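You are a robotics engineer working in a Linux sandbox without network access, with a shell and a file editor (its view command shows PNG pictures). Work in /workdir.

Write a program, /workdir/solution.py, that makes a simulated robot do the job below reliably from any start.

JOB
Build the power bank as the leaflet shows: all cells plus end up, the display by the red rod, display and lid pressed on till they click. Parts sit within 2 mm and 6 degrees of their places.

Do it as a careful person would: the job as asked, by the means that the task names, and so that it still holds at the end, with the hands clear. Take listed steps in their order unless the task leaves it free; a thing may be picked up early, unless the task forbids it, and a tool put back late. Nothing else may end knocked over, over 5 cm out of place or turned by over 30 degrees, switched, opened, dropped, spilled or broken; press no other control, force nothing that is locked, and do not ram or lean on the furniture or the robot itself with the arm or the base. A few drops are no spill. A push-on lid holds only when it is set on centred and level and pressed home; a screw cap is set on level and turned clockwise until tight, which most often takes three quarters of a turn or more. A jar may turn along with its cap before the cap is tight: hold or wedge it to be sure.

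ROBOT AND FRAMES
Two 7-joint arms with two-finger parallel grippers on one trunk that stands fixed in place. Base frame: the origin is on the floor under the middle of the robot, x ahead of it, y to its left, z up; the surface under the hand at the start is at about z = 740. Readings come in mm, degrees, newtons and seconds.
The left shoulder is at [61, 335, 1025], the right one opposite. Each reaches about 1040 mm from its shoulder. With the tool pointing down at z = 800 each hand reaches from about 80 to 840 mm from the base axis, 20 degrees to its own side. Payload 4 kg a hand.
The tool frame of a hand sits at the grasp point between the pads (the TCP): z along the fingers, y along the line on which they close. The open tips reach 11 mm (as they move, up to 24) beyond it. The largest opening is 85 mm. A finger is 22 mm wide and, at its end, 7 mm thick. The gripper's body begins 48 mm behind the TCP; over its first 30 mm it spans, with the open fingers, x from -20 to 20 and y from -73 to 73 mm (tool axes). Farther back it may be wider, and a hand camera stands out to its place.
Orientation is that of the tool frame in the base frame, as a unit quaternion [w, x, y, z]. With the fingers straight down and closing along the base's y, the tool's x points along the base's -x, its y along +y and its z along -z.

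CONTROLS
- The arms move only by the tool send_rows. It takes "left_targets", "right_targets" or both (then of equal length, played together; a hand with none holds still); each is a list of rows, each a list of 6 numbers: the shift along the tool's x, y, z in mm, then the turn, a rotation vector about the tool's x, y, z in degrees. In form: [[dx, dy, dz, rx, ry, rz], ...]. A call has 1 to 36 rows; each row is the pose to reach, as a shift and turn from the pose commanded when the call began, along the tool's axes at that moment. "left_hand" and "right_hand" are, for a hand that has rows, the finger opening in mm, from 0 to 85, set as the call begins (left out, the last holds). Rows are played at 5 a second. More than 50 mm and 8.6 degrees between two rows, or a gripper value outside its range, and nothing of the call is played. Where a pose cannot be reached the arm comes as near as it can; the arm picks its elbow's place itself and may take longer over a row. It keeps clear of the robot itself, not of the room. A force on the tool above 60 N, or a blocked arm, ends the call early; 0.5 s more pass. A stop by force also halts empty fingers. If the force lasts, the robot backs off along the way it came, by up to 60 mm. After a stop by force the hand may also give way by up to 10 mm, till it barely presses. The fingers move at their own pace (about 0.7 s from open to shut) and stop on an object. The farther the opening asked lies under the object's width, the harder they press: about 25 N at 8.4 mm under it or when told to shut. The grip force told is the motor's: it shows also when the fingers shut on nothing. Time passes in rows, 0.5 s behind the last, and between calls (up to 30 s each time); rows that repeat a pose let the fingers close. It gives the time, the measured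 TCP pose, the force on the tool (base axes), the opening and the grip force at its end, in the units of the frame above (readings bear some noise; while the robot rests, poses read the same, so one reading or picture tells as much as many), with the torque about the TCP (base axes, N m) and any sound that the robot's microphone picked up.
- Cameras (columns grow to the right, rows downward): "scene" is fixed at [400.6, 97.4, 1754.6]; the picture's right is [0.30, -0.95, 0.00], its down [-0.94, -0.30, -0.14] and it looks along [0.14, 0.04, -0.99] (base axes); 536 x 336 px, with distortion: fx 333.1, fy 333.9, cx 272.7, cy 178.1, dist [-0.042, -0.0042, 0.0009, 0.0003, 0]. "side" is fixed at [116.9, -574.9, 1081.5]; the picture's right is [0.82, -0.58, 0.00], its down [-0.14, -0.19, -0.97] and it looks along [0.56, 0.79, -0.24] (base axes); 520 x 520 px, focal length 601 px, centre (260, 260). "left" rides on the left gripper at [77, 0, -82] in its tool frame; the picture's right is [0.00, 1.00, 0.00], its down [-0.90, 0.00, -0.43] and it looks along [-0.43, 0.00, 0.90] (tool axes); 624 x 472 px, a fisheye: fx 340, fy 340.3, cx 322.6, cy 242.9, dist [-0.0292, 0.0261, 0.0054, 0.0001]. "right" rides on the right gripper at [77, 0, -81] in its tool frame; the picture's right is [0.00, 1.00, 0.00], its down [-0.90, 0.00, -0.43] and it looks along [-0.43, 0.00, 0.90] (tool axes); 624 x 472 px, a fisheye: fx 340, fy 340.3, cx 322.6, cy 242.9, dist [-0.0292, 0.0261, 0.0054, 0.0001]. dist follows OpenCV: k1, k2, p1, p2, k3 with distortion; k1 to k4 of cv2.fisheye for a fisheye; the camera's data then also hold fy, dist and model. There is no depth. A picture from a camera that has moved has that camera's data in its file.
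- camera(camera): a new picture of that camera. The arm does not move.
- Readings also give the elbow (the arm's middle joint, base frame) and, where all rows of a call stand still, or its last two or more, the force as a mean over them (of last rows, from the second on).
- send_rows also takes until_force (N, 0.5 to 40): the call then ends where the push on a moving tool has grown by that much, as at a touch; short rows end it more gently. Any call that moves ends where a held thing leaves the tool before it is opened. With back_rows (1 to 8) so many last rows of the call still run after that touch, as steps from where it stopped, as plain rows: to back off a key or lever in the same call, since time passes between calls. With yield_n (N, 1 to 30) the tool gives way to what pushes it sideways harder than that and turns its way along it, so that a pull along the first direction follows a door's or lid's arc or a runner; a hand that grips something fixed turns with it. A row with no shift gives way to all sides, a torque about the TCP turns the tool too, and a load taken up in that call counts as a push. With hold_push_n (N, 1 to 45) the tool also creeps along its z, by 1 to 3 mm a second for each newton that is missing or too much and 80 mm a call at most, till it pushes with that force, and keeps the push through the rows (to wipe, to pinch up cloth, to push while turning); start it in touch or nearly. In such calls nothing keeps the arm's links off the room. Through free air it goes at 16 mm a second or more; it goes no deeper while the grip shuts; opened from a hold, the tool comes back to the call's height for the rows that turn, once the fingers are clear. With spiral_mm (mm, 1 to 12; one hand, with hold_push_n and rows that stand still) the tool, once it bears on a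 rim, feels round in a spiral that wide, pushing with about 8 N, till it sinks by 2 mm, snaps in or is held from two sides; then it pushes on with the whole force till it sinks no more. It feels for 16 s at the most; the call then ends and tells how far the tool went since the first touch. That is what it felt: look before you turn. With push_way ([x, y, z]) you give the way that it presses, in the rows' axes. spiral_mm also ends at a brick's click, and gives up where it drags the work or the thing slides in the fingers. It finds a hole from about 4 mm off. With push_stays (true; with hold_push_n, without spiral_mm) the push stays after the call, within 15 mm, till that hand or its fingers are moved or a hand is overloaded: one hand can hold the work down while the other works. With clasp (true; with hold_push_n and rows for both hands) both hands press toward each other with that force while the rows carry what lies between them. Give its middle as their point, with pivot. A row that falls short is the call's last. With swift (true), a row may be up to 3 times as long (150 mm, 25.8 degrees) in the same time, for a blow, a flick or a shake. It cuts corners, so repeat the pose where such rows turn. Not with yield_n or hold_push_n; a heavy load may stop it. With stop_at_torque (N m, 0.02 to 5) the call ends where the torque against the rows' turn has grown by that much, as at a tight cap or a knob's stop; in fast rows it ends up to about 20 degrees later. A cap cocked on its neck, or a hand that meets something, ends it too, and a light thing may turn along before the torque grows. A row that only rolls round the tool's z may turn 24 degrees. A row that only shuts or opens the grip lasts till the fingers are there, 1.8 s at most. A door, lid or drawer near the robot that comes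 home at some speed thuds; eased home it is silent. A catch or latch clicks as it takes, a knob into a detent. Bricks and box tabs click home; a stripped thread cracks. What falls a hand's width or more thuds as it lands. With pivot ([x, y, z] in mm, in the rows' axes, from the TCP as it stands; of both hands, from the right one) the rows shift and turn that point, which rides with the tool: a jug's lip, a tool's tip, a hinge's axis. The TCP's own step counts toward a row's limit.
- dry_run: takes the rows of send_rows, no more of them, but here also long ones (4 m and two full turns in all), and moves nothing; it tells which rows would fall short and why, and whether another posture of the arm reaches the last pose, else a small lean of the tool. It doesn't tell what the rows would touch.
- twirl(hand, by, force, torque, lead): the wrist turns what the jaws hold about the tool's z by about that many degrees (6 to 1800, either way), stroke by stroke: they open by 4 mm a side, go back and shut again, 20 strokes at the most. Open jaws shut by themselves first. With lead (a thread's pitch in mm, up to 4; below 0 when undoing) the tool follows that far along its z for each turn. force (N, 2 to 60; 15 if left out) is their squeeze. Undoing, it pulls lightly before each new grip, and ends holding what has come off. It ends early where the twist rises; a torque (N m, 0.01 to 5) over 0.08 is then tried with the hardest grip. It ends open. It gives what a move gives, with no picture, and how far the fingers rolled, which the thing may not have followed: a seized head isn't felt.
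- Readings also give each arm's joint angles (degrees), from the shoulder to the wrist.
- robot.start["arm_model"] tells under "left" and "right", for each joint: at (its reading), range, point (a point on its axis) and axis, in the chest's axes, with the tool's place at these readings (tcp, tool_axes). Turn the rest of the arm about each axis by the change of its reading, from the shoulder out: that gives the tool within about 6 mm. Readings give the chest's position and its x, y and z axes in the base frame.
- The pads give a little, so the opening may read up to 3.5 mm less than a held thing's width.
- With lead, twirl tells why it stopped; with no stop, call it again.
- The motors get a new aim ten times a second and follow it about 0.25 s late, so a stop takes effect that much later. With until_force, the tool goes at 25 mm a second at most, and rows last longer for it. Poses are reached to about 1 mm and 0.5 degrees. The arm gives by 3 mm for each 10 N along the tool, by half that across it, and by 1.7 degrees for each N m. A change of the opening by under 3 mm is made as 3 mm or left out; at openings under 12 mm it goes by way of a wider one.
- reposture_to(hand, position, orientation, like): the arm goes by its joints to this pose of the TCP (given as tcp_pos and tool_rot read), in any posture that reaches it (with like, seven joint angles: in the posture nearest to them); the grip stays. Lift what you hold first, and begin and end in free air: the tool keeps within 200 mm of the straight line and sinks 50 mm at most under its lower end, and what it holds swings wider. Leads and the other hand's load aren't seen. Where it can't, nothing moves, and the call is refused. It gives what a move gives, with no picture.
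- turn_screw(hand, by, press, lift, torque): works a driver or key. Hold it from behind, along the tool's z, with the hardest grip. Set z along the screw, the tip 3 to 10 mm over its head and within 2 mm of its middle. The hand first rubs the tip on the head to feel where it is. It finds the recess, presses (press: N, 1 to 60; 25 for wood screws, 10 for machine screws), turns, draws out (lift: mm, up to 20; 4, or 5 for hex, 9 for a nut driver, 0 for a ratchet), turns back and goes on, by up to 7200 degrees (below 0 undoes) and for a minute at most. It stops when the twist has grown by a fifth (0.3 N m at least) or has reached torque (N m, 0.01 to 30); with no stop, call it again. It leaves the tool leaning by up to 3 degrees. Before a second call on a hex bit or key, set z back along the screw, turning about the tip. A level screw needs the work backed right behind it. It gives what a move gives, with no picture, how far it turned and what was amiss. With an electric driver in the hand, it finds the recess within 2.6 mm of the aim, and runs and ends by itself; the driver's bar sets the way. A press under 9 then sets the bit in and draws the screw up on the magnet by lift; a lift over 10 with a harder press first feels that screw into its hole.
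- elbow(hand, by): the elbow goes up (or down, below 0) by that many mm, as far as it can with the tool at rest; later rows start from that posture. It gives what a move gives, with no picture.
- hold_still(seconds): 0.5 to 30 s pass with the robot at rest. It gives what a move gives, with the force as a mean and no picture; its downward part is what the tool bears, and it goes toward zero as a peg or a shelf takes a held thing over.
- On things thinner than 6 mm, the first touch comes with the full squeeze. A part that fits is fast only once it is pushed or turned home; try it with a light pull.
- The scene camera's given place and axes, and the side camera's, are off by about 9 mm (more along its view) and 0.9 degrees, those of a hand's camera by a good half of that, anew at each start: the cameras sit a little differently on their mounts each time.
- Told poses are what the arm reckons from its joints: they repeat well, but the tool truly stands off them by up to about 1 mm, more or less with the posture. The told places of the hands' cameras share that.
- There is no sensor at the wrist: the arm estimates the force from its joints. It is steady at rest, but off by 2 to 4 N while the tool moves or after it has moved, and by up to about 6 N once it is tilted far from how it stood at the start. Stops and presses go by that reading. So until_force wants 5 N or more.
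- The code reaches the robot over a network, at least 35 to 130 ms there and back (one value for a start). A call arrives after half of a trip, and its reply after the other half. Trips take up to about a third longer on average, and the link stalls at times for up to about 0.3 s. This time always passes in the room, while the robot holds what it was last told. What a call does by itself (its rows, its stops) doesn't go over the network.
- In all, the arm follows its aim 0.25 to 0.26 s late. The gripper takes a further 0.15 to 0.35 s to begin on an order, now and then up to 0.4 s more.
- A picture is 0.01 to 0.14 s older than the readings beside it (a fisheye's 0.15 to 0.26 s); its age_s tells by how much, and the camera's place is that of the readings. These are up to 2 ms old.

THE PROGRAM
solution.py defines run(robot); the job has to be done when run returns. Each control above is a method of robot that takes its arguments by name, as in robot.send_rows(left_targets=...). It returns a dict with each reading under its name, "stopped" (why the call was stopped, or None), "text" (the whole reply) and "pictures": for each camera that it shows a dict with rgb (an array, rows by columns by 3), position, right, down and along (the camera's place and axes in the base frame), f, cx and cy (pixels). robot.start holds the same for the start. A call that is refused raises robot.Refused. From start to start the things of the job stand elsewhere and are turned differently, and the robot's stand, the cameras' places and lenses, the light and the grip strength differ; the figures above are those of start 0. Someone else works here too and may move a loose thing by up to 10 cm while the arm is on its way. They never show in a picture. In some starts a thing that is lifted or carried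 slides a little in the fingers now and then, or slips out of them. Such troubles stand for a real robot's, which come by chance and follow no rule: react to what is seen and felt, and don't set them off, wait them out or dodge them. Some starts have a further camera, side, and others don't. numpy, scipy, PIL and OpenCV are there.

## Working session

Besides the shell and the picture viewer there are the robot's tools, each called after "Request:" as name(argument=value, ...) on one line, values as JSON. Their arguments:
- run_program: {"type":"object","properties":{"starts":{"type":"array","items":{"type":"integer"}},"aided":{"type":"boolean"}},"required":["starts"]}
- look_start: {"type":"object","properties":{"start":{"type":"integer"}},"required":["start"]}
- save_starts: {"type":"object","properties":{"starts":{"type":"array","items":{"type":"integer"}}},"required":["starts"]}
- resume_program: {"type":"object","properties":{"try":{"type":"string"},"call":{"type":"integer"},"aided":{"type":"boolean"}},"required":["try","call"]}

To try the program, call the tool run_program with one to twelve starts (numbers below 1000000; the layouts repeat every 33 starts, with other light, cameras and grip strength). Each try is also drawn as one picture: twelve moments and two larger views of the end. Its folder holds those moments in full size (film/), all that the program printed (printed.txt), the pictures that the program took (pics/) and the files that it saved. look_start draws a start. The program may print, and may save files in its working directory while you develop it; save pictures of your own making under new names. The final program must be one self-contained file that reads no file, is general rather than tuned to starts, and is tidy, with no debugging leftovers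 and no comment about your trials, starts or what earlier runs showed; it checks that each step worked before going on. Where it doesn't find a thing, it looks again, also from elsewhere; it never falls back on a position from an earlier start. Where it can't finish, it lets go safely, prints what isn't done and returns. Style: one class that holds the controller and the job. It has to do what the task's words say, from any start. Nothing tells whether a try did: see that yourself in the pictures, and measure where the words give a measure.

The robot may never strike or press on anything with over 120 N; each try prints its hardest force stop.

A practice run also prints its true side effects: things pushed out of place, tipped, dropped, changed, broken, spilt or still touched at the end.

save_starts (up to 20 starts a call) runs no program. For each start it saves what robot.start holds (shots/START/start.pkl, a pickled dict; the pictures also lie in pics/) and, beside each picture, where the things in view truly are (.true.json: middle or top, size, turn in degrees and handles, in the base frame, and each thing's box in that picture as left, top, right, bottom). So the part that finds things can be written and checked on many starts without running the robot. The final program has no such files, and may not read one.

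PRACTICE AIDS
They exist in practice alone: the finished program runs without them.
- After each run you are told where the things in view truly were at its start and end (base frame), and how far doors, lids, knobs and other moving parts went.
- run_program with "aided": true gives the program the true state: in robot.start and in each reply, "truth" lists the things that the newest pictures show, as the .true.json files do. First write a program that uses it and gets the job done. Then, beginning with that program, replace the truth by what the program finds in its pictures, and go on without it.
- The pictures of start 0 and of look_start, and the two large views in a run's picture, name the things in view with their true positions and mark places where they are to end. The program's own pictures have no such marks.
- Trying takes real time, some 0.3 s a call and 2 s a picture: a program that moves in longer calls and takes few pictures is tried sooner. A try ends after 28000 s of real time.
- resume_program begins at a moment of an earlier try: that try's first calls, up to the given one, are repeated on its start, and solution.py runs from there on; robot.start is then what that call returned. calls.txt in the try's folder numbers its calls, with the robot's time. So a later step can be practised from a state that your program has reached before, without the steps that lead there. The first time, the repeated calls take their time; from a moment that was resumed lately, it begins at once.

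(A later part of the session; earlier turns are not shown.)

```bash
cd /workdir && cat src/p2c_hold.py src/p3_ctl.py
```

```text
# ---------------------------------------------------------------- ways to hold a part

PAD = np.array(list(itertools.product(np.arange(-11, 11.1, 0.5), [0], np.arange(-30, 0.1, 0.5))))


@functools.cache
def holds(name, final):
    """The ways to hold the kind of part of that name by its outside, best first; if final, only those that can fit it.

    tool is the tool's pose on the part while it is carried, approach its pose as the fingers shut
    and lead the pose from which it comes; twin turns the part into a pose that looks the same.
    """
    kind, ways = KINDS[name], []
    for number, grip in enumerate(kind.grips):
        rolls = (0,) if final else (0, -4, 4, -8, 8, -14, 14)
        for offset, tilt in itertools.product(grip.offsets, range(-135, 136, 15)):
            if abs(tilt) not in grip.tilts or (final and abs(tilt) > grip.max_tilt):
                continue
            height = grip.tip + 11 * abs(np.sin(np.radians(tilt)))
            pad = apply(pointing((offset, 0, height), 0, tilt), PAD)
            lowest = pad[np.abs(pad[:, 0]) < grip.length + 0.3, 2].min(initial=np.inf)
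            fingers = pointing((0, 0, 0), 0, tilt) @ shift(z=-tip_length(grip.width))
            for roll, opening in itertools.product(rolls, (grip.width + 14, grip.width + 8)):
                rise = max(0, grip.span[0] - grip.tip + (opening / 2 + 7) * abs(np.sin(np.radians(roll))))
                cost = ((tilt / 22) ** 2 + max(tilt, 0) / 10 + abs(offset) / 9 + abs(roll) * 1.2 + number
                        + (opening < grip.width + 10))
                for yaw in range(0, 360, 15 if kind.round else 180) if lowest + rise <= grip.span[1] else ():
                    tips = grip.pose @ frame(yaw=yaw * kind.directed) @ shift(offset, 0, height + rise)
                    approach = tips @ frame(roll=roll) @ fingers
                    ways.append(SimpleNamespace(
                        name=(number, offset, tilt, yaw * kind.directed), cost=cost, width=grip.width,
                        opening=opening, roll=roll, drop=max(0, 0.8 - grip.tip), swings=False,
                        tool=tips @ frame(roll=roll / 2 * (kind.body.high < 30)) @ fingers,
                        approach=approach, lead=approach, twin=frame(yaw=0 if kind.directed else yaw)))
    return sorted(ways, key=lambda way: way.cost)


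def wall_holds():
    """The ways to pinch a lying sleeve's upper wall through an open end.

    The hand comes in on a slant, and the sleeve swings into line with the fingers as it is lifted.
    """
    ways = []
    for slant, offset, yaw, end in itertools.product((40, 45, 50), (0, -25, 25), (0, 180), (0, 180)):
        wall, fingers = shift(offset, 13.85, 80), pointing((0, 0, -5), yaw) @ shift(z=-tip_length(8))
        approach = wall @ frame(roll=-slant) @ fingers
        ways.append(SimpleNamespace(
            name=(slant, offset, yaw), cost=slant / 5 + abs(offset) / 9, width=1.5, opening=22, roll=0, drop=0,
            swings=True, tool=wall @ fingers, approach=approach, lead=shift(z=22) @ approach,
            twin=frame((0, 0, 44), pitch=end) @ shift(z=-44)))
    return ways


def release_pose(part, hold):
    """The pose in which to let go of a part, so that it comes to rest as it is placed."""
    return shift(z=hold.drop) @ part.pose if part.rest.upright else part.pose @ hold.twin


def without(parts, part):
    return [other for other in parts if other is not part]


def cheapest(plans):
    return min(filter(None, plans), key=lambda plan: plan.cost, default=None)


class PowerBankBuilder:
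    """The controller and the job. Once the jig is found, all poses count from it."""

    def __init__(self, robot):
        self.robot = robot
        self.reading = robot.start
        self.hand = "right"
        self.arms = {}
        for hand in ("left", "right"):
            shoulder = np.add(robot.start["arm_model"][hand]["point"][1], robot.start["chest position"])
            self.arms[hand] = SimpleNamespace(
                shoulder=shoulder, origin=np.eye(4), mount=MOUNT, aim=self.told(hand), doubt=np.ones(6),
                park=pointing((330, 1.25 * shoulder[1], BENCH + 260), 180), posture=robot.start[hand + "_joint angles"])
        self.loose = []
        self.built = []
        self.vacant = []
        self.load = None
        self.clicked = False

    # ------------------------------------------------------------ the arms

    @property
    def arm(self):
        return self.arms[self.hand]

    @property
    def tool(self):
        return inv(self.arm.origin) @ self.told(self.hand)

    @property
    def opening(self):
        return self.reading[self.hand + "_opening"]

    def told(self, hand):
        w, x, y, z = self.reading[hand + "_tool_rot"]
        pose = shift(*self.reading[hand + "_tcp_pos"])
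        pose[:3, :3] = Rotation.from_quat([x, y, z, w]).as_matrix()
        return pose

    def rebase(self, hand, origin):
        """Lets the hand's poses count from a new origin."""
        arm, back = self.arms[hand], inv(origin)
        arm.origin, arm.shoulder = arm.origin @ origin, apply(back, arm.shoulder)
        arm.aim, arm.park = back @ arm.aim, back @ arm.park

    def bearing(self, hand, point):
        dx, dy, _ = point - self.arms[hand].shoulder
        return np.degrees(np.arctan2(dy, dx))

    def twist(self, hand, tool):
        """The tool's heading against the arm's; the wrist cannot turn through zero."""
        return (heading(tool) - self.bearing(hand, apply(tool, (0, 0, -WRIST)))) % 360

    def reaches(self, hand, tool, reach=REACH):
        """Whether the arm can take the pose, with its elbow up and its wrist well within range."""
        wrist = apply(tool, (0, 0, -WRIST)) - self.arms[hand].shoulder
        span = norm(wrist)
        if not (330 < span < reach and 35 < self.twist(hand, tool) < 325):
            return False
        rise = np.arcsin(wrist[2] / span) - np.arccos(
            (span ** 2 + FOREARM ** 2 - UPPER_ARM ** 2) / (2 * span * FOREARM))
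        forearm = np.r_[np.cos(rise) * wrist[:2] / norm(wrist[:2]), np.sin(rise)]
        return 10 < np.degrees(np.arccos(forearm @ tool[:3, 2])) < 104

    def within_reach(self, tool, pivot):
        """The pose, leant about the pivot no more than the arm's length asks."""
        axis = np.cross(tool[:3, 2], pivot - self.arm.shoulder)
        nudge = shift(*pivot) @ from_row(np.r_[0, 0, 0, 0.5 * axis / norm(axis)]) @ shift(*-pivot)
        for _ in range(90):
            if norm(apply(tool, (0, 0, -WRIST)) - self.arm.shoulder) < REACH + 3:
                break
            tool = nudge @ tool
        return tool

    def between(self, start, goal, step):
        """Poses from start to goal, a row apart."""
        first = heading(start)
        turn = self.twist(self.hand, goal) - self.twist(self.hand, start)
        turn += wrap(heading(goal) - first - turn)
        upright = frame(yaw=-first) @ start
        swing = to_row(frame(yaw=-first - turn) @ goal @ inv(upright)) * (0, 0, 0, 1, 1, 1)
        way = goal[:3, 3] - start[:3, 3]
        count = int(max(1, np.ceil(norm(way) / step), np.ceil(np.hypot(turn, norm(swing)) / 8)))
        poses = []
        for share in np.arange(1, count + 1) / count:
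            pose = frame(yaw=first + share * turn) @ from_row(share * swing) @ upright
            pose[:3, 3] = start[:3, 3] + share * way
            poses.append(pose)
        return poses

    def play(self, path, **options):
        """Sends one call of rows; tells whether the arm was stopped on the way."""
        arm = self.arm
        options[self.hand + "_targets"] = [to_row(inv(arm.aim) @ pose).tolist() for pose in path]
        self.reading = self.robot.send_rows(**options)
        self.clicked |= "snap" in str(self.reading.get("heard"))
        stopped = self.reading["stopped"]
        error = to_row(inv(path[-1]) @ self.tool)
        short = not stopped and "until_force" not in options and max(norm(error[:3]) / 6, norm(error[3:]) / 3) > 1
        travel = norm(path[-1][:3, 3] - arm.aim[:3, 3])
        if stopped or short:
            arm.aim, arm.doubt = self.tool, np.ones(6)
        elif travel > 2 and "until_force" not in options:
            # Rows count from the pose last commanded, which shows only through noisy readings.
            doubt = arm.doubt + np.repeat([(travel / 300) ** 2, 0.01], 3)
            arm.doubt = doubt / (doubt + 1)
            arm.aim = path[-1] @ from_row(arm.doubt * error)
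        else:
            arm.aim = path[-1]
        if self.load and (self.opening < self.load.hold.width - 4 or "left the tool" in str(stopped)):
            name, self.load = self.load.kind.name, None
            raise RuntimeError(f"the {name} slipped out of the fingers")
        if short:
            self.regain_posture()
            raise RuntimeError(f"the {self.hand} arm fell short")
        return bool(stopped)

    def regain_posture(self):
        """Takes the arm by its joints to an upright pose in its usual posture."""
        place = self.tool[:3, 3]
        tool = self.raised(pointing(place, self.bearing(self.hand, place) + 180), CEILING + 60)
        tool = self.arm.origin @ self.within_reach(tool, tool[:3, 3])
        x, y, z, w = Rotation.from_matrix(tool[:3, :3]).as_quat()
        self.reading = self.robot.reposture_to(
            hand=self.hand, position=tool[:3, 3].tolist(), orientation=[w, x, y, z], like=self.arm.posture)
        self.arm.aim = self.tool

    def route(self, goals, step):
        """Rows from the present aim by way of the goals, all within the arm's reach."""
        path = [self.arm.aim]
        for start, goal in zip([self.arm.aim, *goals], goals):
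            for pose in self.between(start, goal, step):
                path += self.between(path[-1], self.within_reach(pose, pose[:3, 3]), 49)
        return path[1:] or path

    def move(self, *goals, step=45, grip=None):
        """Takes the tool through free air by way of the goals."""
        path = self.route(goals, step)
        path.append(path[-1])
        options = {} if grip is None else {self.hand + "_hand": float(grip)}
        for first in range(0, len(path), 24):
            if self.play(path[first:first + 24], **options):
                raise RuntimeError(f"the {self.hand} arm was stopped on its way")

    def feel(self, goal, force, step=45):
        """Goes toward the goal until the force grows; tells whether it did."""
        step = max(step, norm(goal[:3, 3] - self.arm.aim[:3, 3]) / 34)
        return self.play(self.route([goal], step), until_force=force)

    def raised(self, tool, height=CEILING):
        """The pose, raised until the hand and its load are above a height."""
        boxes = [(tool, box) for opening in (self.load.hold.width if self.load else 0, 85) for box in hand_boxes(opening)]
        if self.load:
            boxes.append((tool @ self.load.pose, box_of(self.load.kind.body)))
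        lowest = min(corners_of(pose, box)[:, 2].min() for pose, box in boxes)
        return shift(z=max(0, height - lowest)) @ tool

    def travel(self, goal, grip=None):
        """Up, across above everything on the bench, and down to the goal; upright if the wrist needs it."""
        ends = self.raised(self.arm.aim), self.raised(goal)
        corners = ends
        if not all(self.reaches(self.hand, pose, REACH + 5) for pose in self.route(ends, 45)):
            corners = ends[0], *[self.raised(pointing(pose[:3, 3], heading(pose))) for pose in ends], ends[1]
        self.move(*corners, goal, grip=grip)

    def use(self, hand):
        """Parks the other hand."""
        if hand != self.hand:
            self.travel(self.arm.park)
            self.hand = hand

    # ------------------------------------------------------------ seeing

    def look(self):
        self.reading = self.robot.hold_still(seconds=0.5)
        picture = self.robot.camera(camera=self.hand)["pictures"][self.hand]
        left, _, right = np.linalg.svd(np.array([picture["right"], picture["down"], picture["along"]]).T)
        tool = self.told(self.hand)
        tool[:3, :3] = left @ right @ MOUNT[:3, :3].T
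        tool = inv(self.arm.origin) @ tool
        return SimpleNamespace(
            tool=tool, camera=tool @ self.arm.mount, hand_boxes=hand_boxes(self.opening)[1:] + [[-1.2], [1.2]],
            lens=[picture["f"], picture["fy"], picture["cx"], picture["cy"], *picture["dist"]],
            image=cv2.GaussianBlur(picture["rgb"].astype(np.float32), (0, 0), 0.6))

    def view_from(self, spot, twist=180, tilt=0, distance=150):
        """Takes a picture of a spot from above it."""
        spot = np.asarray(spot, float)
        tool = pointing(spot, self.bearing(self.hand, spot) + twist, tilt) @ shift(-35, 0, -distance)
        self.travel(self.raised(self.within_reach(tool, spot)), grip=85)
        return self.look()

    def jig_in(self, view, near, half):
        """The jig's pose as one view shows it, or None."""
        plan = overhead([view], near, half, 2)
        top = shape(*JIG_FRAME)
        for _, pose in peaks(plan, *scan(plan, top.points[:, :2], top.normals, range(0, 180, 3)), 3, 30):
            found = fit([view], top, pose, (8, 8, 15, 1.5, 1.5, 3), (6, 4, 3, 2, 2))
            found = fit([view], JIG, found.pose, (3, 3, 5, 1.5, 1.5, 1), (4, 3, 2, 2))
            reds = [tint_at([view], apply(found.pose, [(x, 0, z) for z in range(10, 70, 3)]))[0]
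                    for x in (ROD, -ROD)]
            if found.score > 0.6 and abs(reds[0] - reds[1]) > 0.06:
                return found.pose @ frame(yaw=0 if reds[0] > reds[1] else 180)
        return None

    def find_jig(self):
        """Looks over the bench until the jig shows, and counts from there."""
        for hand in self.arms:
            self.rebase(hand, shift(z=BENCH - TABLE))
        for hand, x, y in (("left", 600, 150), ("left", 600, 330), ("left", 450, 200),
                           ("right", 600, 0), ("right", 600, -300), ("right", 450, -200)):
            self.use(hand)
            jig = self.jig_in(self.view_from((x, y, 0), distance=220), (x, y, 0), (200, 280))
            if jig is not None:
                for name in self.arms:
                    self.rebase(name, frame((*jig[:2, 3], 0), heading(jig)))
                return
        raise RuntimeError("the jig was not found")

    def calibrate(self, views):
        """Finds how the camera sits on its mount from the jig and the fingers in the views."""
        sightings = [(view, self.jig_in(view, (0, 0, 0), (115, 55))) for view in views]
        sightings = [(view.tool, inv(view.camera) @ jig) for view, jig in sightings if jig is not None]
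        if len(sightings) < 4:
            raise RuntimeError(f"the {self.hand} camera saw too little of the jig")
        tip = tip_length(self.opening)
        pads = shape(*[slab(side * (self.opening / 2 + 3.5), 3.5, 11, 0.2, -37.5, 0, "tbs") for side in (-1, 1)])
        pads_pose, pads_seen = frame((0, 0, tip), 90), []

        def misfit(unknown):
            mount, back = MOUNT @ from_row(unknown[:6]), inv(frame(unknown[6:9], unknown[9]))
            return np.concatenate(
                [unknown / (6, 6, 6, 0.6, 0.6, 0.6, 50, 50, 1, 5)]
                + [to_row(back @ tool @ mount @ jig) / (0.5, 0.5, 0.7, 0.8, 0.4, 0.1) for tool, jig in sightings]
                + [(apply(mount, tips) - pads_pose[:3, 3]) / 0.1 for tips in pads_seen])

        unknown = least_squares(misfit, np.zeros(10), loss="soft_l1").x
        unknown = least_squares(misfit, unknown, loss="cauchy", f_scale=2).x
        mount = MOUNT @ from_row(unknown[:6])
        bare = [SimpleNamespace(**{**vars(view), "camera": mount, "hand_boxes": []}) for view in views]
        found = fit(bare, pads, pads_pose, (3, 3, 3, 0.01, 0.01, 0.01), (8, 5, 3, 2, 2))
        if found.score > 0.35:
            pads_seen.append(apply(inv(mount), found.pose[:3, 3]))
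            unknown = least_squares(misfit, unknown, loss="soft_l1", f_scale=2).x
            unknown = least_squares(misfit, unknown, loss="cauchy", f_scale=2).x
        self.arm.mount, jig = MOUNT @ from_row(unknown[:6]), frame(unknown[6:9], unknown[9])
        self.rebase(self.hand, jig)
        for view in views:
            view.tool = inv(jig) @ view.tool
            view.camera = view.tool @ self.arm.mount

    def survey(self, hand, twist=180):
        """Pictures of the hand's half of the mat."""
        self.use(hand)
        side = 1 if hand == "right" else -1
        return [self.view_from((side * x, y, 0), twist, distance=205)
                for x, y in ((100, 135), (300, 135), (300, -75), (100, -75))]

    def first_look(self):
        """Calibrates both cameras and finds the parts."""
        self.find_jig()
        views = []
        for hand in self.arms:
            self.use(hand)
            own = [self.view_from((0, 0, 0), twist, tilt)
                   for twist, tilt in ((180, -15), (100, -15), (100, 15), (260, 15), (260, -15))]
            views += self.survey(hand)
            self.calibrate(own + views[-4:])
        self.take_stock(views)

    def missing(self, kind):
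        """How many parts of a kind are neither built in nor known to lie on the bench."""
        return sum(step.kind is kind for step in STEPS[len(self.built):]) - sum(
            part.kind is kind for part in self.loose)

    def take_stock(self, views, centre=(0, 20), half=(440, 260)):
        """Searches a region of the views for the parts that are missing."""
        for raised, usual in itertools.product((False, True), (True, False)):
            findings = [part for kind in KINDS.values() if self.missing(kind) for rest in kind.rests[:2]
                        if (rest.upright or kind is BUTTON) == usual
                        for part in search(views, kind, rest, centre, half, self.surroundings(self.loose), raised)]
            for part in findings:
                part.merit -= 0.4 * sum(other.kind is part.kind and norm(other.pose[:3, 3] - part.pose[:3, 3]) < 5
                                        for other in self.vacant)
            for part in sorted(findings, key=lambda part: -part.merit):
                if self.missing(part.kind) and not any(overlap(part, other) for other in self.loose):
                    self.loose.append(part)
```

```bash
cd /workdir && cat src/p4_job.py src/p5_exec.py; cat src/dev_log.py src/dev_r.py src/dev_base.py src/dev_drop.py; cat tools/mk.sh tools/b.sh tools/drop.py
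```

```text
    # ------------------------------------------------------------ planning

    def surroundings(self, parts):
        return [body for part in parts + self.built for body in bodies(part)] + FIXTURES

    def obstacles(self, parts):
        return solids(self.surroundings(parts))

    def taking(self, part, hand, hold, things, margin=1):
        """The plan to take a part with a hand in one way, or None if that can't be done."""
        tool, lead = (part.pose @ hold.twin @ pose for pose in (hold.approach, hold.lead))
        if tool[2, 2] > -0.55 or not all(self.reaches(hand, pose) for pose in (tool, shift(z=15) @ lead)):
            return None
        hands = (lead, hand_boxes(hold.opening)), (tool, hand_boxes(hold.width))
        gap = min(clearance(*boxes, things) for boxes in hands)
        if gap < margin or min(clearance(*boxes, GROUND_SOLIDS) for boxes in hands) < margin - 0.7:
            return None
        cost = hold.cost + max(0, 8 - gap) ** 2 / 6 + (lean(tool) / 20) ** 2 + 0.5 * (hand != self.hand)
        return SimpleNamespace(part=part, hand=hand, hold=hold, cost=cost)

    def placing(self, kind, hand, hold, pose, lift, things):
        """The pose, or its twin, to which a hand can bring a part that it holds in one way, or None.

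        The part must be upright from lift above the pose on.
        """
        for goal in (pose,) if kind.directed else (pose, pose @ frame(yaw=180)):
            tool = goal @ hold.tool
            if tool[2, 2] < -0.45 and all(self.reaches(hand, shift(z=z) @ tool) for z in (0, lift)):
                if min(clearance(tool, hand_boxes(hold.width + 9), packed) for packed in (things, GROUND_SOLIDS)) > 0.2:
                    return goal
        return None

    def plan_direct(self, part, others):
        """The best plan to take a part from among the others straight to its seat, or None."""
        step = next(step for step in STEPS[len(self.built):] if step.kind is part.kind)
        things, best, goals = self.obstacles(others), None, {}
        release = shift(z=step.drop) @ step.pose
        lift = max(step.entry + 10, 80) - release[2, 3]
        for hold, hand in itertools.product(holds(part.kind.name, True), self.arms):
            if best and hold.cost >= best.cost:
                break
            if (hand, hold.name) not in goals:
                goals[hand, hold.name] = self.placing(part.kind, hand, hold, release, lift, things)
            plan = goals[hand, hold.name] is not None and self.taking(part, hand, hold, things)
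            if plan and (best is None or plan.cost < best.cost):
                best, plan.goal, plan.moved = plan, shift(z=-step.drop) @ goals[hand, hold.name], None
        return best

    def free_spots(self, kind, rest, others):
        """Spots at which a part can be set down on the mat, the most open ones first."""
        things, box = self.obstacles(others), box_of(kind.body)
        spots = [frame((x, y, MAT), yaw) for y in (100, -72, 65, 135, 30, -30) for x in (0, -90, 90, -180, -260)
                 for yaw in range(0, 360 if kind.directed or not rest.upright else 180, 45)]
        gaps = [min(clearance(spot @ rest.pose, box[None], things), 60) for spot in spots]
        return [spot for gap, spot in sorted(zip(gaps, spots), key=lambda pair: -pair[0] // 15)
                if gap > 15 and (ground_under(spot, rest.foot + 10)[1] == MAT).all()]

    def plan_detour(self, part, others, behind=None, lying=False):
        """The best plan to stand a part, or else to lay it, where it can be taken anew; or None.

        If another part is behind it, that one must be free to take afterwards.
        """
        kind, things, plans = part.kind, self.obstacles(others), []
        rest, bystanders = kind.rests[lying], without(others, behind)
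        ways = wall_holds() if kind is SLEEVE and not part.rest.upright else holds(kind.name, False)
        takings = (self.taking(part, hand, hold, things) for hold, hand in itertools.product(ways, self.arms))
        takings = sorted(itertools.islice(filter(None, takings), 60), key=lambda plan: plan.cost)
        places = [placed(kind, rest, spot) for spot in self.free_spots(kind, rest, others)] if takings else []

        @functools.cache
        def onward_cost(number):
            onward = [(self.plan_detour if lying else self.plan_direct)(places[number], bystanders)]
            if behind and onward[0]:
                onward.append(self.plan_for(behind, bystanders + [places[number]]))
            return sum(plan.cost if plan else np.inf for plan in onward)

        for plan, (number, moved) in itertools.product(takings, enumerate(places)):
            goal = self.placing(kind, plan.hand, plan.hold, release_pose(moved, plan.hold), 15, things)
            if goal is not None and onward_cost(number) < np.inf:
                cost = plan.cost + onward_cost(number) + 7
                plans.append(SimpleNamespace(**{**vars(plan), "cost": cost}, goal=goal, moved=moved))
            if len(plans) == (3 if lying else 12):
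                break
        return cheapest(plans)

    def plan_for(self, part, others):
        """The best plan for a part that leaves the others where they are, or None."""
        plan = self.plan_direct(part, others)
        if not plan or plan.cost > 8:
            plan = cheapest([plan, self.plan_detour(part, others)])
        if not plan and part.kind.round and not part.rest.upright:
            plan = self.plan_detour(part, others, lying=True)
        return plan

    def choose(self, step):
        """The next thing to do for a step: fit its part, move that part, or move one that is in the way."""
        parts = [part for part in self.loose if part.kind is step.kind]
        plans = [self.plan_direct(part, without(self.loose, part)) for part in parts]
        if not any(plan and plan.cost < 8 for plan in plans):
            plans = [self.plan_for(part, without(self.loose, part)) for part in parts]
        if not any(plan and plan.cost < 14 for plan in plans):
            for part, other in itertools.product(parts, self.loose):
                if other is not part and norm(other.pose[:2, 3] - part.pose[:2, 3]) < 170:
                    freed = self.plan_for(part, without(without(self.loose, part), other))
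                    if freed and all(freed.cost + 7 < plan.cost for plan in plans if plan):
                        plans.append(self.plan_detour(other, without(self.loose, other), part))
        return cheapest(plans)
    # ------------------------------------------------------------ handling

    def blockers(self, but=None):
        """What may hide things from the camera: the cell rings and the parts, wherever they are."""
        parts = [(part.pose, part.kind) for part in without(self.loose + self.built, but)]
        if self.load:
            parts.append((self.tool @ self.load.pose, self.load.kind))
        return [(shift(), RING_BOXES)] + [(pose, box_of(kind.body) + [[-0.3], [0.3]]) for pose, kind in parts]

    def review(self, part):
        """Fits a loose part anew from where the hand is; if it is gone, searches the picture for it."""
        view, things = self.look(), self.surroundings(without(self.loose, part))
        found = examine([view], part.kind, part.rest, part.spot, things, self.blockers(part), part.views)
        if found.score > 0.38 and found.stain < 0.16:
            vars(part).update(vars(found))
            return True
        self.loose = without(self.loose, part)
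        self.vacant.append(part)
        self.take_stock([view], part.spot[:2, 3], (180, 180))
        return False

    def refit_load(self, view, along, down, pitch, slides=(0,), blockers=()):
        """Finds how the load sits in the fingers, in which it may have shifted by about so much;
        tells whether it shows there."""
        load = self.load
        pivot = apply(inv(load.pose), (0, 0, tip_length(load.hold.width) - 3))
        spread = (along, 0.3, down, 0.5 + abs(load.hold.roll) / 2, pitch, 0.5)
        fits = {slide: fit([view], load.kind.model, shift(z=-slide) @ view.tool @ load.pose, spread,
                           blockers=blockers, pivot=pivot) for slide in slides}
        found = fits[max(slides, key=lambda slide: fits[slide].score - slide / 300)]
        if found.score > 0.3:
            load.pose = inv(view.tool) @ found.pose
        return found.score > 0.3

    def check_load(self, view):
        body = self.load.kind.body
        slides = np.arange(0, min(body.high + 5, 26), 2.5)
        return self.refit_load(view, 0.3 if body.half[0] < 20 else 1, 1.5, 1.5, slides)

    def take(self, plan):
        """Picks a part up; returns False without it if it lies otherwise than the plan had it."""
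        part, hold, name = plan.part, plan.hold, plan.part.kind.name
        self.use(plan.hand)
        planned = part.pose @ hold.twin @ hold.lead
        self.travel(self.raised(planned @ shift(z=-80 * (lean(planned) > 35))), grip=85)
        if not self.review(part):
            return False
        lead, tool = (part.pose @ hold.twin @ pose for pose in (hold.lead, hold.approach))
        if np.abs(to_row(inv(planned) @ lead)).max() > 8 or not self.taking(
                part, self.hand, hold, self.obstacles(without(self.loose, part)), 0.3):
            return False
        self.move(self.raised(lead), grip=hold.opening)
        if self.feel(self.raised(lead, top_of(part) + 10), 9):
            raise RuntimeError(f"the fingers met something above the {name}")
        view, blockers = self.look(), self.blockers(part)
        near = fit([view], part.kind.model, part.pose, (1, 1, 0.5, 0.5, 0.5, 0.7), blockers=blockers)
        if (near.score < 0.3 or norm(near.pose[:3, 3] - part.pose[:3, 3]) > 2.5
                or looks_reversed([view], part.kind, near.pose, blockers)):
            self.review(part)
            return False
        self.loose = without(self.loose, part)
        for goal in (lead, tool) if hold.swings else (tool,):
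            if self.feel(goal, 9) and norm(self.tool[:3, 3] - goal[:3, 3]) > 2.5:
                raise RuntimeError(f"the fingers met something beside the {name}")
        self.move(grip=max(hold.width - 2, 0))
        self.move(grip=0)
        if not -3 < self.opening - hold.width < (15 if hold.swings else 2):
            raise RuntimeError(f"the fingers missed the {name}")
        dx, _, dz = (inv(self.tool) @ tool)[:3, 3]
        self.load = SimpleNamespace(kind=part.kind, hold=hold, pose=shift(dx, 0, dz) @ inv(hold.tool))
        if not (hold.swings or self.refit_load(self.look(), 0.7, 0.5, 0.5, blockers=blockers)):
            self.let_go()
            return False
        self.move(shift(z=70 if hold.swings else 15) @ self.arm.aim, step=4 if hold.swings else 8)
        return True

    def carrying(self, pose):
        """The tool pose that brings the load to a pose."""
        return pose @ inv(self.load.pose)

    def let_go(self):
        """Opens the fingers a little and draws them up."""
        self.load = None
        self.move(grip=min(85, self.opening + 10))
        self.move(shift(z=25) @ self.arm.aim, step=13)
        self.move(self.raised(shift(z=25) @ self.arm.aim))

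    def set_down(self, goal, moved):
        """Lets go of the load at a goal on the mat, where it comes to rest as the moved part."""
        self.travel(self.raised(self.carrying(goal)))
        self.check_load(self.look())
        self.move(self.raised(self.carrying(goal)))
        self.feel(self.carrying(shift(z=10) @ goal), 9)
        self.feel(self.carrying(shift(z=-1) @ goal), 6, 2)
        self.let_go()
        self.loose.append(moved)

    def stack_in(self, view, base=None):
        """Where a view shows the stack, going by the jig or by one of the parts built in."""
        jig = fit([view], JIG, shift(), (1, 1, 0.5, 0.1, 0.1, 0.4), (4, 3, 2, 2), self.blockers()).pose
        for step in self.built:
            if step.kind is base:
                found = fit([view], base.model, jig @ step.pose, (0.7, 0.7, 0.5, 0.3, 0.3, 0.4), (4, 3, 2, 2),
                            self.blockers(step))
                return found.pose @ inv(step.pose) if found.score > 0.3 else jig
        return jig

    def lower(self, step, goal, side, *nudge):
        """Lines the load up with its seat and lowers it; tells whether it went home."""
        entry = step.entry - step.pose[2, 3]
        lift = max(step.entry + 9 + 0.15 * step.kind.body.high, 93) - step.pose[2, 3]
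        self.travel(self.carrying(shift(0, side * (38 + 0.22 * step.kind.body.high), lift) @ goal))
        view = self.look()
        if not self.check_load(view):
            return False
        seat = self.stack_in(view, step.on) @ shift(*nudge) @ goal
        seat = frame(seat[:3, 3], heading(seat))

        def height():
            return (self.tool @ self.load.pose)[2, 3] - seat[2, 3] - step.drop

        self.move(self.carrying(shift(z=lift) @ seat))
        if lift < entry + 15 or not self.feel(self.carrying(shift(z=entry + 7) @ seat), 9):
            for force, depth in ((6, 1.5), (8, 4)):
                self.feel(self.carrying(shift(z=step.drop - depth) @ seat), force, 1.5)
                if height() > 2:
                    self.check_load(self.look())
                if height() <= 2:
                    return True
        self.feel(self.raised(self.arm.aim), 15)
        return False

    def seen_seated(self, step):
        """Whether a picture from where the hand is shows the step's part in its seat."""
        self.move(grip=85)
        view = self.look()
        seat = self.stack_in(view) @ step.pose
        fits = {rise: fit([view], step.kind.model, shift(z=rise) @ seat, (0.6, 0.6, 1, 0.4, 0.3, 1),
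                          blockers=self.blockers(step)) for rise in (0, 3, 6, 9)}
        found = fits[max(fits, key=lambda rise: fits[rise].score - rise / 40)]
        off = to_row(inv(seat) @ found.pose)
        return found.score > 0.35 and norm(off[:2]) < 2 and abs(off[2]) < 2 and norm(off[3:]) < 3

    def felt_seated(self, step):
        """Presses on the step's part with the shut finger tips; tells whether it is home.

        A part that has to click gets one firm push right through its catch, and a harder one if need be.
        """
        top = step.pose @ step.touch
        tool = min((pointing(top[:3, 3], heading(top) + turn) @ shift(z=-tip_length(0)) for turn in (0, 180)),
                   key=lambda tool: abs(self.twist(self.hand, tool) - 180))
        self.travel(self.raised(tool), grip=0)
        self.feel(shift(z=5) @ tool, 9)
        for force in (22, 24) if step.clicks else (8,):
            self.feel(shift(z=-28) @ tool, force, 1)
            if self.clicked:
                break
        height = self.tool[2, 3] - tool[2, 3]
        self.move(self.raised(shift(z=50) @ self.arm.aim))
        return self.clicked if step.clicks else abs(height) < 1.5

    def fit_in(self, step, goal):
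        """Puts the load into its seat and makes sure of it."""
        name, over_seat = step.kind.name, self.carrying(goal)[:2, 3]
        near_side = np.copysign(1, self.tool[1, 3])
        self.clicked = False
        try:
            if not any(self.lower(step, goal, side * near_side, *nudge) for side, *nudge in NUDGES):
                raise RuntimeError(f"the {name} does not go into its seat")
        except RuntimeError:
            # A part that slips out right above its seat may well have dropped into it.
            if self.load or norm(self.tool[:2, 3] - over_seat) > 8:
                raise
        if step.clicks:
            self.move(shift(z=1.2) @ self.tool)
        self.let_go()
        if step.clicks:
            home = self.felt_seated(step) or self.felt_seated(step)
        else:
            home = self.seen_seated(step) or step.touch is not None and self.felt_seated(step)
        if not home:
            raise RuntimeError(f"the {name} does not sit in its place")
        self.built.append(step)

    # ------------------------------------------------------------ the job

    def look_again(self, twist):
        """Takes stock of the bench anew."""
        hands = sorted(self.arms, key=lambda hand: hand != self.hand)
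        self.loose = []
        self.take_stock([view for hand in hands for view in self.survey(hand, twist)])

    def advance(self, step):
        """Makes one move toward a step."""
        for twist in (180, 120, 240):
            if any(self.missing(later.kind) for later in STEPS):
                self.look_again(twist)
        plan = self.choose(step)
        if not plan:
            self.vacant += [part for part in self.loose if part.kind is step.kind]
            self.loose = []
            raise RuntimeError(f"there is no way to take the {step.kind.name}")
        if self.take(plan):
            if plan.moved:
                self.set_down(plan.goal, plan.moved)
            else:
                self.fit_in(step, plan.goal)

    def free_hand(self):
        """Sets down what the hand holds and draws it up."""
        if not self.load:
            return self.let_go()
        kind, hold, things = self.load.kind, self.load.hold, self.obstacles(self.loose)
        for rest in kind.rests[:2]:
            for spot in self.free_spots(kind, rest, self.loose):
                moved = placed(kind, rest, spot)
                goal = self.placing(kind, self.hand, hold, release_pose(moved, hold), 15, things)
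                if goal is not None:
                    return self.set_down(goal, moved)
        raise RuntimeError(f"there is no room for the {kind.name}")

    def attempt(self, action, *arguments):
        """Tries an action; tells whether it went through."""
        try:
            action(*arguments)
        except (RuntimeError, self.robot.Refused) as error:
            print("Setback:", error)
            return False
        return True

    def complete(self, step):
        """Works at a step until it is done or has failed too often; tells whether it is done."""
        setbacks = 0
        for _ in range(14):
            if not self.attempt(self.advance, step):
                setbacks += 1
                if not any(self.attempt(self.free_hand) for _ in range(3)) or setbacks == 4:
                    break
            if self.built and self.built[-1] is step:
                return True
        return False

    def build(self):
        if any(self.attempt(self.first_look) for _ in range(2)):
            all(self.complete(step) for step in STEPS)
            self.attempt(self.travel, self.arm.park)
        for step in STEPS[len(self.built):]:
            print("Not fitted:", step.kind.name)


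def run(robot):
    PowerBankBuilder(robot).build()
FORCE = False
_fit = fit
def fit(views, model, guess, spread, *a, **k):
    f = _fit(views, model, guess, spread, *a, **k)
    if Dev.verbose and k.get('start') is None:
        name = next((s.kind.name for s in STEPS if s.kind.model is model), 'jig')
        log('    fit', name, 'sc %.2f' % f.score, 'n', sum(len(m.points) for m in f.matches), 'pose', show(f.pose), 'd', to_row(inv(guess) @ f.pose))
    return f
class Dev(PowerBankBuilder):
    n = 0; verbose = False; calls = 0; metas = []
    def look(s):
        v = super().look(); d = {k: x for k, x in vars(v).items() if k != 'image'}
        d.update(hand=s.hand, load=s.load and (s.load.kind.name, s.load.pose), built=len(s.built), opening=s.opening, origin=s.arm.origin, mount=s.arm.mount)
        d['image'] = s.robot.last; pickle.dump(d, open(f'v{s.n:02d}.pkl', 'wb')); v.n = s.n; s.n += 1
        log('  view', v.n, 't %.0f' % s.reading['clock'])
        if s.robot.truth is not None and Dev.verbose: s.note_truth()
        return v
    def note_truth(s):
        back = inv(s.arm.origin)
        for t in s.robot.truth:
            if t['name'] in NAMES:
                c = apply(back, t['centre']); k = NAMES[t['name']]
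                if not any(o[0] == k and norm(np.subtract(o[1], t['centre'])) < 1.5 for o in s.metas):
                    s.metas.append((k, t['centre'])); log('      T', k, c, t['yaw'] + 90, t['tilt'])
    def play(s, path, **o):
        try: return super().play(path, **o)
        finally:
            r = s.reading; h = s.hand; e = to_row(inv(path[-1]) @ s.tool)
            if r['stopped'] or 'until_force' in o or r.get('heard') or len(path) < 3 or norm(e[:3]) > 1.2:
                log('  mv', h[0], 'call', s.robot.n, 't %.0f' % r['clock'], show(s.tool)[:4], 'e', e[:3], o.get('until_force', ''), 'STOP' if r['stopped'] else '', r['stopped'] if r['stopped'] and 'until_force' not in o else '', 'F', r[h + '_wrist_force'], 'o', r[h + '_opening'], r.get('heard') or '', 'load', s.load and show(s.tool @ s.load.pose))
    def take_stock(s, *a, **k):
        Dev.verbose = False; t = time.process_time(); super().take_stock(*a, **k); Dev.verbose = True
        log('STOCK %.0fs' % (time.process_time() - t))
        for p in s.loose if len(a) == 1 else s.loose[-1:]: log('   ', p.kind.name, p.rest.upright, show(p.pose), 'sc %.2f st %.2f m %.2f' % (getattr(p, 'score', 0), getattr(p, 'stain', 0), getattr(p, 'merit', 0)))
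    def calibrate(s, views):
        super().calibrate(views); log('CAL', s.hand, show(s.arm.origin), to_row(inv(MOUNT) @ s.arm.mount))
        for v in views:
            d = pickle.load(open(f'v{v.n:02d}.pkl', 'rb')); d.update(tool=v.tool, camera=v.camera, origin=s.arm.origin, mount=s.arm.mount); pickle.dump(d, open(f'v{v.n:02d}.pkl', 'wb'))
    def choose(s, step):
        t = time.process_time(); p = super().choose(step)
        log('PLAN', len(s.built), step.kind.name, 'call', s.robot.n, p and (p.part.kind.name, p.hand, p.hold.name, p.hold.roll, 'cost %.1f' % p.cost, ('detour', show(p.goal)) if p.moved else 'direct'), '%.0fs' % (time.process_time() - t)); return p
    def refit_load(s, *a, **k):
        old = s.load.pose; ok = super().refit_load(*a, **k); log('  HAND', s.load.kind.name, to_row(inv(old) @ s.load.pose), '' if ok else 'UNSEEN'); return ok
    def review(s, p):
        ok = super().review(p); log('  REVIEW', p.kind.name, ok, show(p.pose), 'sc %.2f st %.2f' % (getattr(p, 'score', 0), getattr(p, 'stain', 0))); return ok
    def regain_posture(s):
        log('SHORT', s.reading['text'][:600]); super().regain_posture()
    def lower(s, *a):
        ok = super().lower(*a); log('  LOWER', a[0].kind.name, a[2:], ok); return ok
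    def seen_seated(s, step):
        ok = super().seen_seated(step); log('  SEATED', step.kind.name, ok); return ok and not (FORCE and step.touch is not None)
    def felt_seated(s, step):
        ok = super().felt_seated(step); log('  FELT', step.kind.name, ok); return ok or (FORCE and not step.clicks)
class Tap:
    def __init__(s, robot): s.r = robot; s.n = 0; s.start = robot.start; s.Refused = robot.Refused; s.truth = None
    def __getattr__(s, name):
        def call(**k):
            s.n += 1; out = getattr(s.r, name)(**k)
            if name == 'camera': s.last = out['pictures'][k['camera']]['rgb']; s.truth = out.get('truth')
            elif name != 'send_rows' and out.get('heard'): log('  HEARD', name, out['heard'])
            return out
        return call
_print = print
def print(*a): log('PRINT', *a)
def run(robot):
    try: Dev(Tap(robot)).build()
    except Exception:
        import traceback; log(traceback.format_exc()); _print(traceback.format_exc().splitlines()[-1][:150])
class Res(Dev):
    def setup(s, origins, hand):
        for h, o in origins.items(): s.rebase(h, frame(o[:3], o[3]))
        for h, m in MOUNTS.items(): s.arms[h].mount = MOUNT @ from_row(np.array(m))
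        s.hand = hand


import pickle, time
np.set_printoptions(precision=2, suppress=True, linewidth=200)
NAMES = {'green spring board': 'spring board', 'tall grey cell holder': 'grey holder', 'purple cell': 'cell', 'white cell holder': 'white holder',
         'blue control board': 'control board', 'charge display': 'display', 'orange button': 'button', 'aluminium sleeve': 'sleeve', 'black port lid': 'lid', 'black end cap': 'cap'}
LOG = open('log.txt', 'w')
def log(*a): LOG.write(" ".join(map(str, a)) + "\n"); LOG.flush()
def show(p): return np.r_[p[:3, 3], Rotation.from_matrix(p[:3, :3]).as_euler('ZYX', degrees=True)]
class Drop(Dev):
    def truth_of(s):
        out=[];back=inv(s.arm.origin)
        for t in s.robot.r.camera(camera='scene').get('truth') or []:
            if t['name'] in NAMES: out.append((NAMES[t['name']],apply(back,t['centre']).round(),t['tilt'],t['foot_top_z']))
        return out
    def build(s):
        s.first_look()
        for kind in (SPRING_BOARD,GREY_HOLDER,WHITE_HOLDER,CONTROL_BOARD,DISPLAY,BUTTON,LID,CELL,CELL,SLEEVE):
          try:
            parts=[p for p in s.loose if p.kind is kind]
            plan=cheapest(s.plan_for(p,without(s.loose,p)) for p in parts[:2])
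            if not plan or not s.take(plan): log('DROP skip',kind.name);continue
            spot=s.free_spots(kind,kind.rests[0],s.loose)[0]
            g=s.placing(kind,s.hand,plan.hold,spot,15,s.obstacles([]))
            g=s.raised(s.carrying(spot if g is None else g));way=np.r_[np.random.randn(2),0];way*=100/norm(way)
            s.travel(shift(*-way)@g);s.load=None
            n=int(200/STEP);path=[shift(*(way*(2*k/n-1)))@g for k in range(1,n+1)]
            s.play([s.within_reach(p,p[:3,3]) for p in path],**{s.hand+'_hand':min(85,s.opening+20)})
            s.robot.hold_still(seconds=2);s.travel(s.arm.park)
            T=sorted([t for t in s.truth_of() if t[0]==kind.name],key=lambda t:norm(t[1][:2]-spot[:2,3]))
            log('DROP',STEP,kind.name,spot[:2,3],way[:2].round(),[t for t in T if t[2]>1][:2] or T[:1])
            s.loose.append(placed(kind,kind.rests[0],frame((*T[0][1][:2],MAT),heading(spot)))) if T else 0
          except RuntimeError as e: log('DROP err',kind.name,e);s.load=None;s.let_go()
def run(robot):
    global STEP
    np.random.seed(int(abs(robot.start['left_tcp_pos'][0])*10));STEP=(45,22)[int(robot.start['left_tcp_pos'][0]*10)%2]
    try: Drop(Tap(robot)).build()
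    except Exception:
        import traceback; log(traceback.format_exc()); _print(traceback.format_exc().splitlines()[-1][:150])
cd /workdir/src; cat p1_base.py p1b_search.py p2_parts.py p2b_find.py p2c_hold.py p3_ctl.py p4_job.py p5_exec.py dev_base.py dev_log.py "$@" > ../solution.py; python3 -c "import ast;ast.parse(open('/workdir/solution.py').read())"; date
# notable lines of a batch: b.sh 036
for d in /workdir/runs/$1_start*; do echo "== $(basename $d) plans $(grep -c ^PLAN $d/log.txt) detours $(grep -c detour $d/log.txt)"; grep -E "^(PRINT|Traceback|[A-Za-z]*Error)|LOWER.*False|SEATED.*False|FELT.*False|UNSEEN|REVIEW.*False|SHORT|thud|HEARD" $d/log.txt | sed 's/np.float64//;s/STOP stopped in row.*measured one//' | cut -c1-${2:-150} | uniq -c | head -${3:-14}; done
from pl import *
# planner on random landings: drop.py KIND REST N seed
kind=KINDS[sys.argv[1]];rest=kind.rests[int(sys.argv[2])];rng=np.random.default_rng(int(sys.argv[4]));n=0;fails=0
while n<int(sys.argv[3]):
    s=int(rng.integers(33));B=world(s);k=int(rng.choice([i for i,st in enumerate(STEPS) if st.kind is kind]))
    for st in STEPS[:k]:
        c=[p for p in B.loose if p.kind is st.kind];B.loose=without(B.loose,c[rng.integers(len(c))])
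    B.built=STEPS[:k];c=[p for p in B.loose if p.kind is kind];p=c[rng.integers(len(c))];B.loose=without(B.loose,p)
    u=rng.random();xy=p.spot[:2,3]*u+np.array([0,40*rng.choice([-1,1])])*(1-u)+rng.normal(0,30,2);spot=frame((*xy,0),rng.uniform(0,360))
    th=B.surroundings(B.loose);G=[g for g in settled(spot,rest.foot,th) if clearance(g@rest.pose,(box_of(kind.body)+[[.7],[-.7]])[None],solids(th+GROUND))>-.5]
    if not G: continue
    g=min(G,key=lambda g:g[2,3]);q=placed(kind,rest,g)
    if kind is CELL and lean(g)>.5: continue
    gap=clearance(q.pose,box_of(kind.body)[None],solids(th))
    if gap>12: continue
    B.loose=[o for o in B.loose if o.kind is not kind or np.hypot(*(o.spot[:2,3]-xy))<0]+[q] if kind is not CELL else B.loose+[q]
    n+=1;t0=time.time();pl=B.plan_for(q,without(B.loose,q))
    if not pl:
        B2=[o for o in B.loose if o.kind is not kind or o is q];old=B.loose;B.loose=B2;pl=B.choose(STEPS[k]);B.loose=old;tag='(later)'
    else: tag=''
    fails+=not pl
    print(s,k,show(g).round(),'gap %.0f'%gap,tag,pl and (pl.part.kind.name,d(pl),round(pl.cost),pl.moved and pl.moved.rest.upright),'%.0fs'%(time.time()-t0),flush=True)
print('fails',fails,n)
```

```bash
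cd /workdir && grep -nE "^(PRINT|PLAN|STOCK|    [a-z]+.*(True|False) )|REVIEW" runs/036_start334/log.txt | sed 's/np.float64//' | awk 'NR>20' | cut -c1-170 | grep -vE "sc 0\.[6-9]|sc 1\.0" | head -70; cat tools/pl.py tools/stock.py
```

```text
176:PLAN 3 cell call 136 ('cell', 'left', (0, 0, 0, 0), 0, 'cost 0.0', 'direct') 0s
220:PLAN 4 cell call 161 ('cell', 'left', (0, 0, 0, 0), 0, 'cost 0.0', 'direct') 0s
264:PLAN 5 cell call 186 ('cell', 'left', (0, 0, 0, 0), 0, 'cost 0.0', 'direct') 0s
310:PLAN 6 cell call 211 ('cell', 'left', (0, 0, 0, 0), 0, 'cost 0.0', 'direct') 0s
355:PLAN 7 cell call 236 ('cell', 'right', (0, 0, -45, 0), 0, 'cost 16.7', ('detour', array([-90. , 100. , -10.5, -45. ,   0. ,   0. ]))) 2s
369:PRINT Setback: the cell slipped out of the fingers
383:STOCK 48s
390:    cell False [ 20.54 133.07   6.94  -4.34  89.17  -0.98] sc 0.40 st 0.12 m 0.90
391:PLAN 7 cell call 281 ('cell', 'right', (0, 0, -45, 0), 0, 'cost 19.1', ('detour', array([-90. , 100. , -10.5, -45. ,   0. ,   0. ]))) 1s
396:STOCK 3s
397:    cell False [  47.2   131.52   11.57  175.91   89.97 -179.79] sc 0.41 st 0.15 m 0.62
398:  REVIEW cell False [ 20.54 133.07   6.94  -4.34  89.17  -0.98] sc 0.40 st 0.12
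399:PLAN 7 cell call 285 ('cell', 'right', (0, 0, -45, 0), 0, 'cost 16.8', ('detour', array([-90. , 100. , -10.5, -45. ,   0. ,   0. ]))) 3s
403:  REVIEW cell True [ 46.92 131.24  11.46  -4.38  89.98   0.12] sc 0.41 st 0.16
410:PRINT Setback: the fingers missed the cell
420:STOCK 60s
428:PLAN 7 cell call 324 None 9s
429:PRINT Setback: there is no way to take the cell
440:STOCK 50s
447:    cell False [ 113.56  228.88   -7.48  179.13   89.97 -179.22] sc 0.41 st 0.15 m 0.67
448:PLAN 7 cell call 352 ('cell', 'left', (4, 0, 0, 0), 0, 'cost 35.5', ('detour', array([-292.5,   65. ,   -1.4,  -90. ,  -60. ,  -90. ]))) 28s
452:STOCK 1s
453:    cell True [176.23 262.55 -16.5    0.     0.     0.06] sc 0.41 st 0.13 m 0.55
454:  REVIEW cell False [ 113.56  228.88   -7.48  179.13   89.97 -179.22] sc 0.41 st 0.15
455:PLAN 7 cell call 356 None 2s
456:PRINT Setback: there is no way to take the cell
459:PRINT Not fitted: cell
460:PRINT Not fitted: white holder
461:PRINT Not fitted: control board
462:PRINT Not fitted: display
463:PRINT Not fitted: button
464:PRINT Not fitted: sleeve
465:PRINT Not fitted: lid
from lib import *
KIND={s.kind.name:s.kind for s in STEPS}
FLIP=int(os.environ.get('FLIP',0))
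def world(s):
    st=pickle.load(open(f'/workdir/shots/{s}/start.pkl','rb'))
    B=PowerBankBuilder(SimpleNamespace(start=st));T=things(s)
    c=[t for t in T if t['name']=='black end cap'][0]['centre'];J=frame((*c[:2],756.5),-90)
    for h in B.arms: B.rebase(h,J)
    for t in T:
        if t['name'] in NAMES:
            k=KIND[NAMES[t['name']]];rest=k.rests[1 if t['tilt']>60 else 0];h=(13.3 if k is CONTROL_BOARD else k.body.high)
            G=[g for g in settled(inv(J)@frame(t["centre"],t["yaw"]),rest.foot,[])]
            g=min(G,key=lambda g:abs(lean(g)-(t['tilt'] if rest.upright else 0))+abs(apply(J@g@rest.pose,(0,0,h/2))[2]-t['centre'][2]))
            B.loose.append(SimpleNamespace(kind=k,rest=rest,pose=g@frame(yaw=FLIP*(not rest.upright))@rest.pose,spot=g@frame(yaw=FLIP*(not rest.upright)),t=t,views=[]))
            if rest.upright and abs(lean(g)-t['tilt'])>2.5: print('  settle',s,k.name,t['tilt'],[round(lean(g),1) for g in G])
    return B
def d(p):
    if p.hold.swings: return '*'+p.hand[0]+str(p.hold.name)
    n,o,t,y=p.hold.name;r=p.hold.roll
    return ('*' if p.moved else '')+p.hand[0]+"'"*n+(f"t{t}" if t else '')+(f"o{o}" if o else '')+(f"r{r}" if r else '')
if __name__=='__main__':
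  for s in map(int,sys.argv[1:]):
    B=world(s);out=[];t0=time.time()
    for step in STEPS:
        txt=''
        for k in range(4):
            q=B.choose(step)
            if not q: txt+='NONE:'+step.kind.name;p=[p for p in B.loose if p.kind is step.kind][0];break
            p=q.part;B.hand=q.hand;txt+=('' if p.kind is step.kind else p.kind.name)+d(q)
            if not q.moved: break
            vars(p).update(vars(q.moved));txt+='>'
        out.append(txt);B.loose=[o for o in B.loose if o is not p];B.built.append(step)
    print(s,' '.join(out[:2]),'|',' '.join(out[2:8]),'|',' '.join(out[8:]),f'{time.time()-t0:.0f}s',flush=True)
from pl import *
import pl
def survey_views(run):
    d=glob.glob(f'/workdir/runs/{run}*')[0];L=open(d+'/log.txt').read().split('STOCK')[0]
    n=[int(l.split()[1]) for l in L.splitlines() if l.startswith('  view')]
    return [lv(run,i) for i in n[-13:-9]+n[-4:]]
def truth_parts(s,origin):
    B=world(s%33);J=B.arms['left'].origin
    for p in B.loose: p.pose=inv(origin)@J@p.pose;p.spot=inv(origin)@J@p.spot
    return B.loose
if __name__=='__main__':
  for run in sys.argv[1:]:
    s=int(run.split('start')[1]);V=survey_views(run);T=truth_parts(s,V[0].origin)
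    B=world(s%33);B.loose=[];t=time.time();B.take_stock(V);out=[]
    for p in T:
        q=min([q for q in B.loose if q.kind is p.kind],key=lambda q:norm(q.spot[:2,3]-p.spot[:2,3]),default=None)
        e=q and norm(q.spot[:2,3]-p.spot[:2,3]);a=q and wrap(heading(q.spot)-heading(p.spot))
        bad=not q or e>2.5 or (not p.kind.round and (abs(a)>3 if p.kind.directed else min(abs(a),180-abs(a))>3))
        if bad or q.score<.5 or q.stain>.08:
            r=examine(nearest_views(V,p.spot[:3,3]),p.kind,p.rest,p.spot)
            out.append(f"{'BAD ' if bad else ''}{p.kind.name} sc{r.score:.2f} st{r.stain:.2f}"+(f" e{e:.0f} a{a:.0f} got sc{q.score:.2f} m{q.merit:.2f}" if bad and q else ''))
    print(run,f'{time.time()-t:.0f}s',' | '.join(out),flush=True)
```

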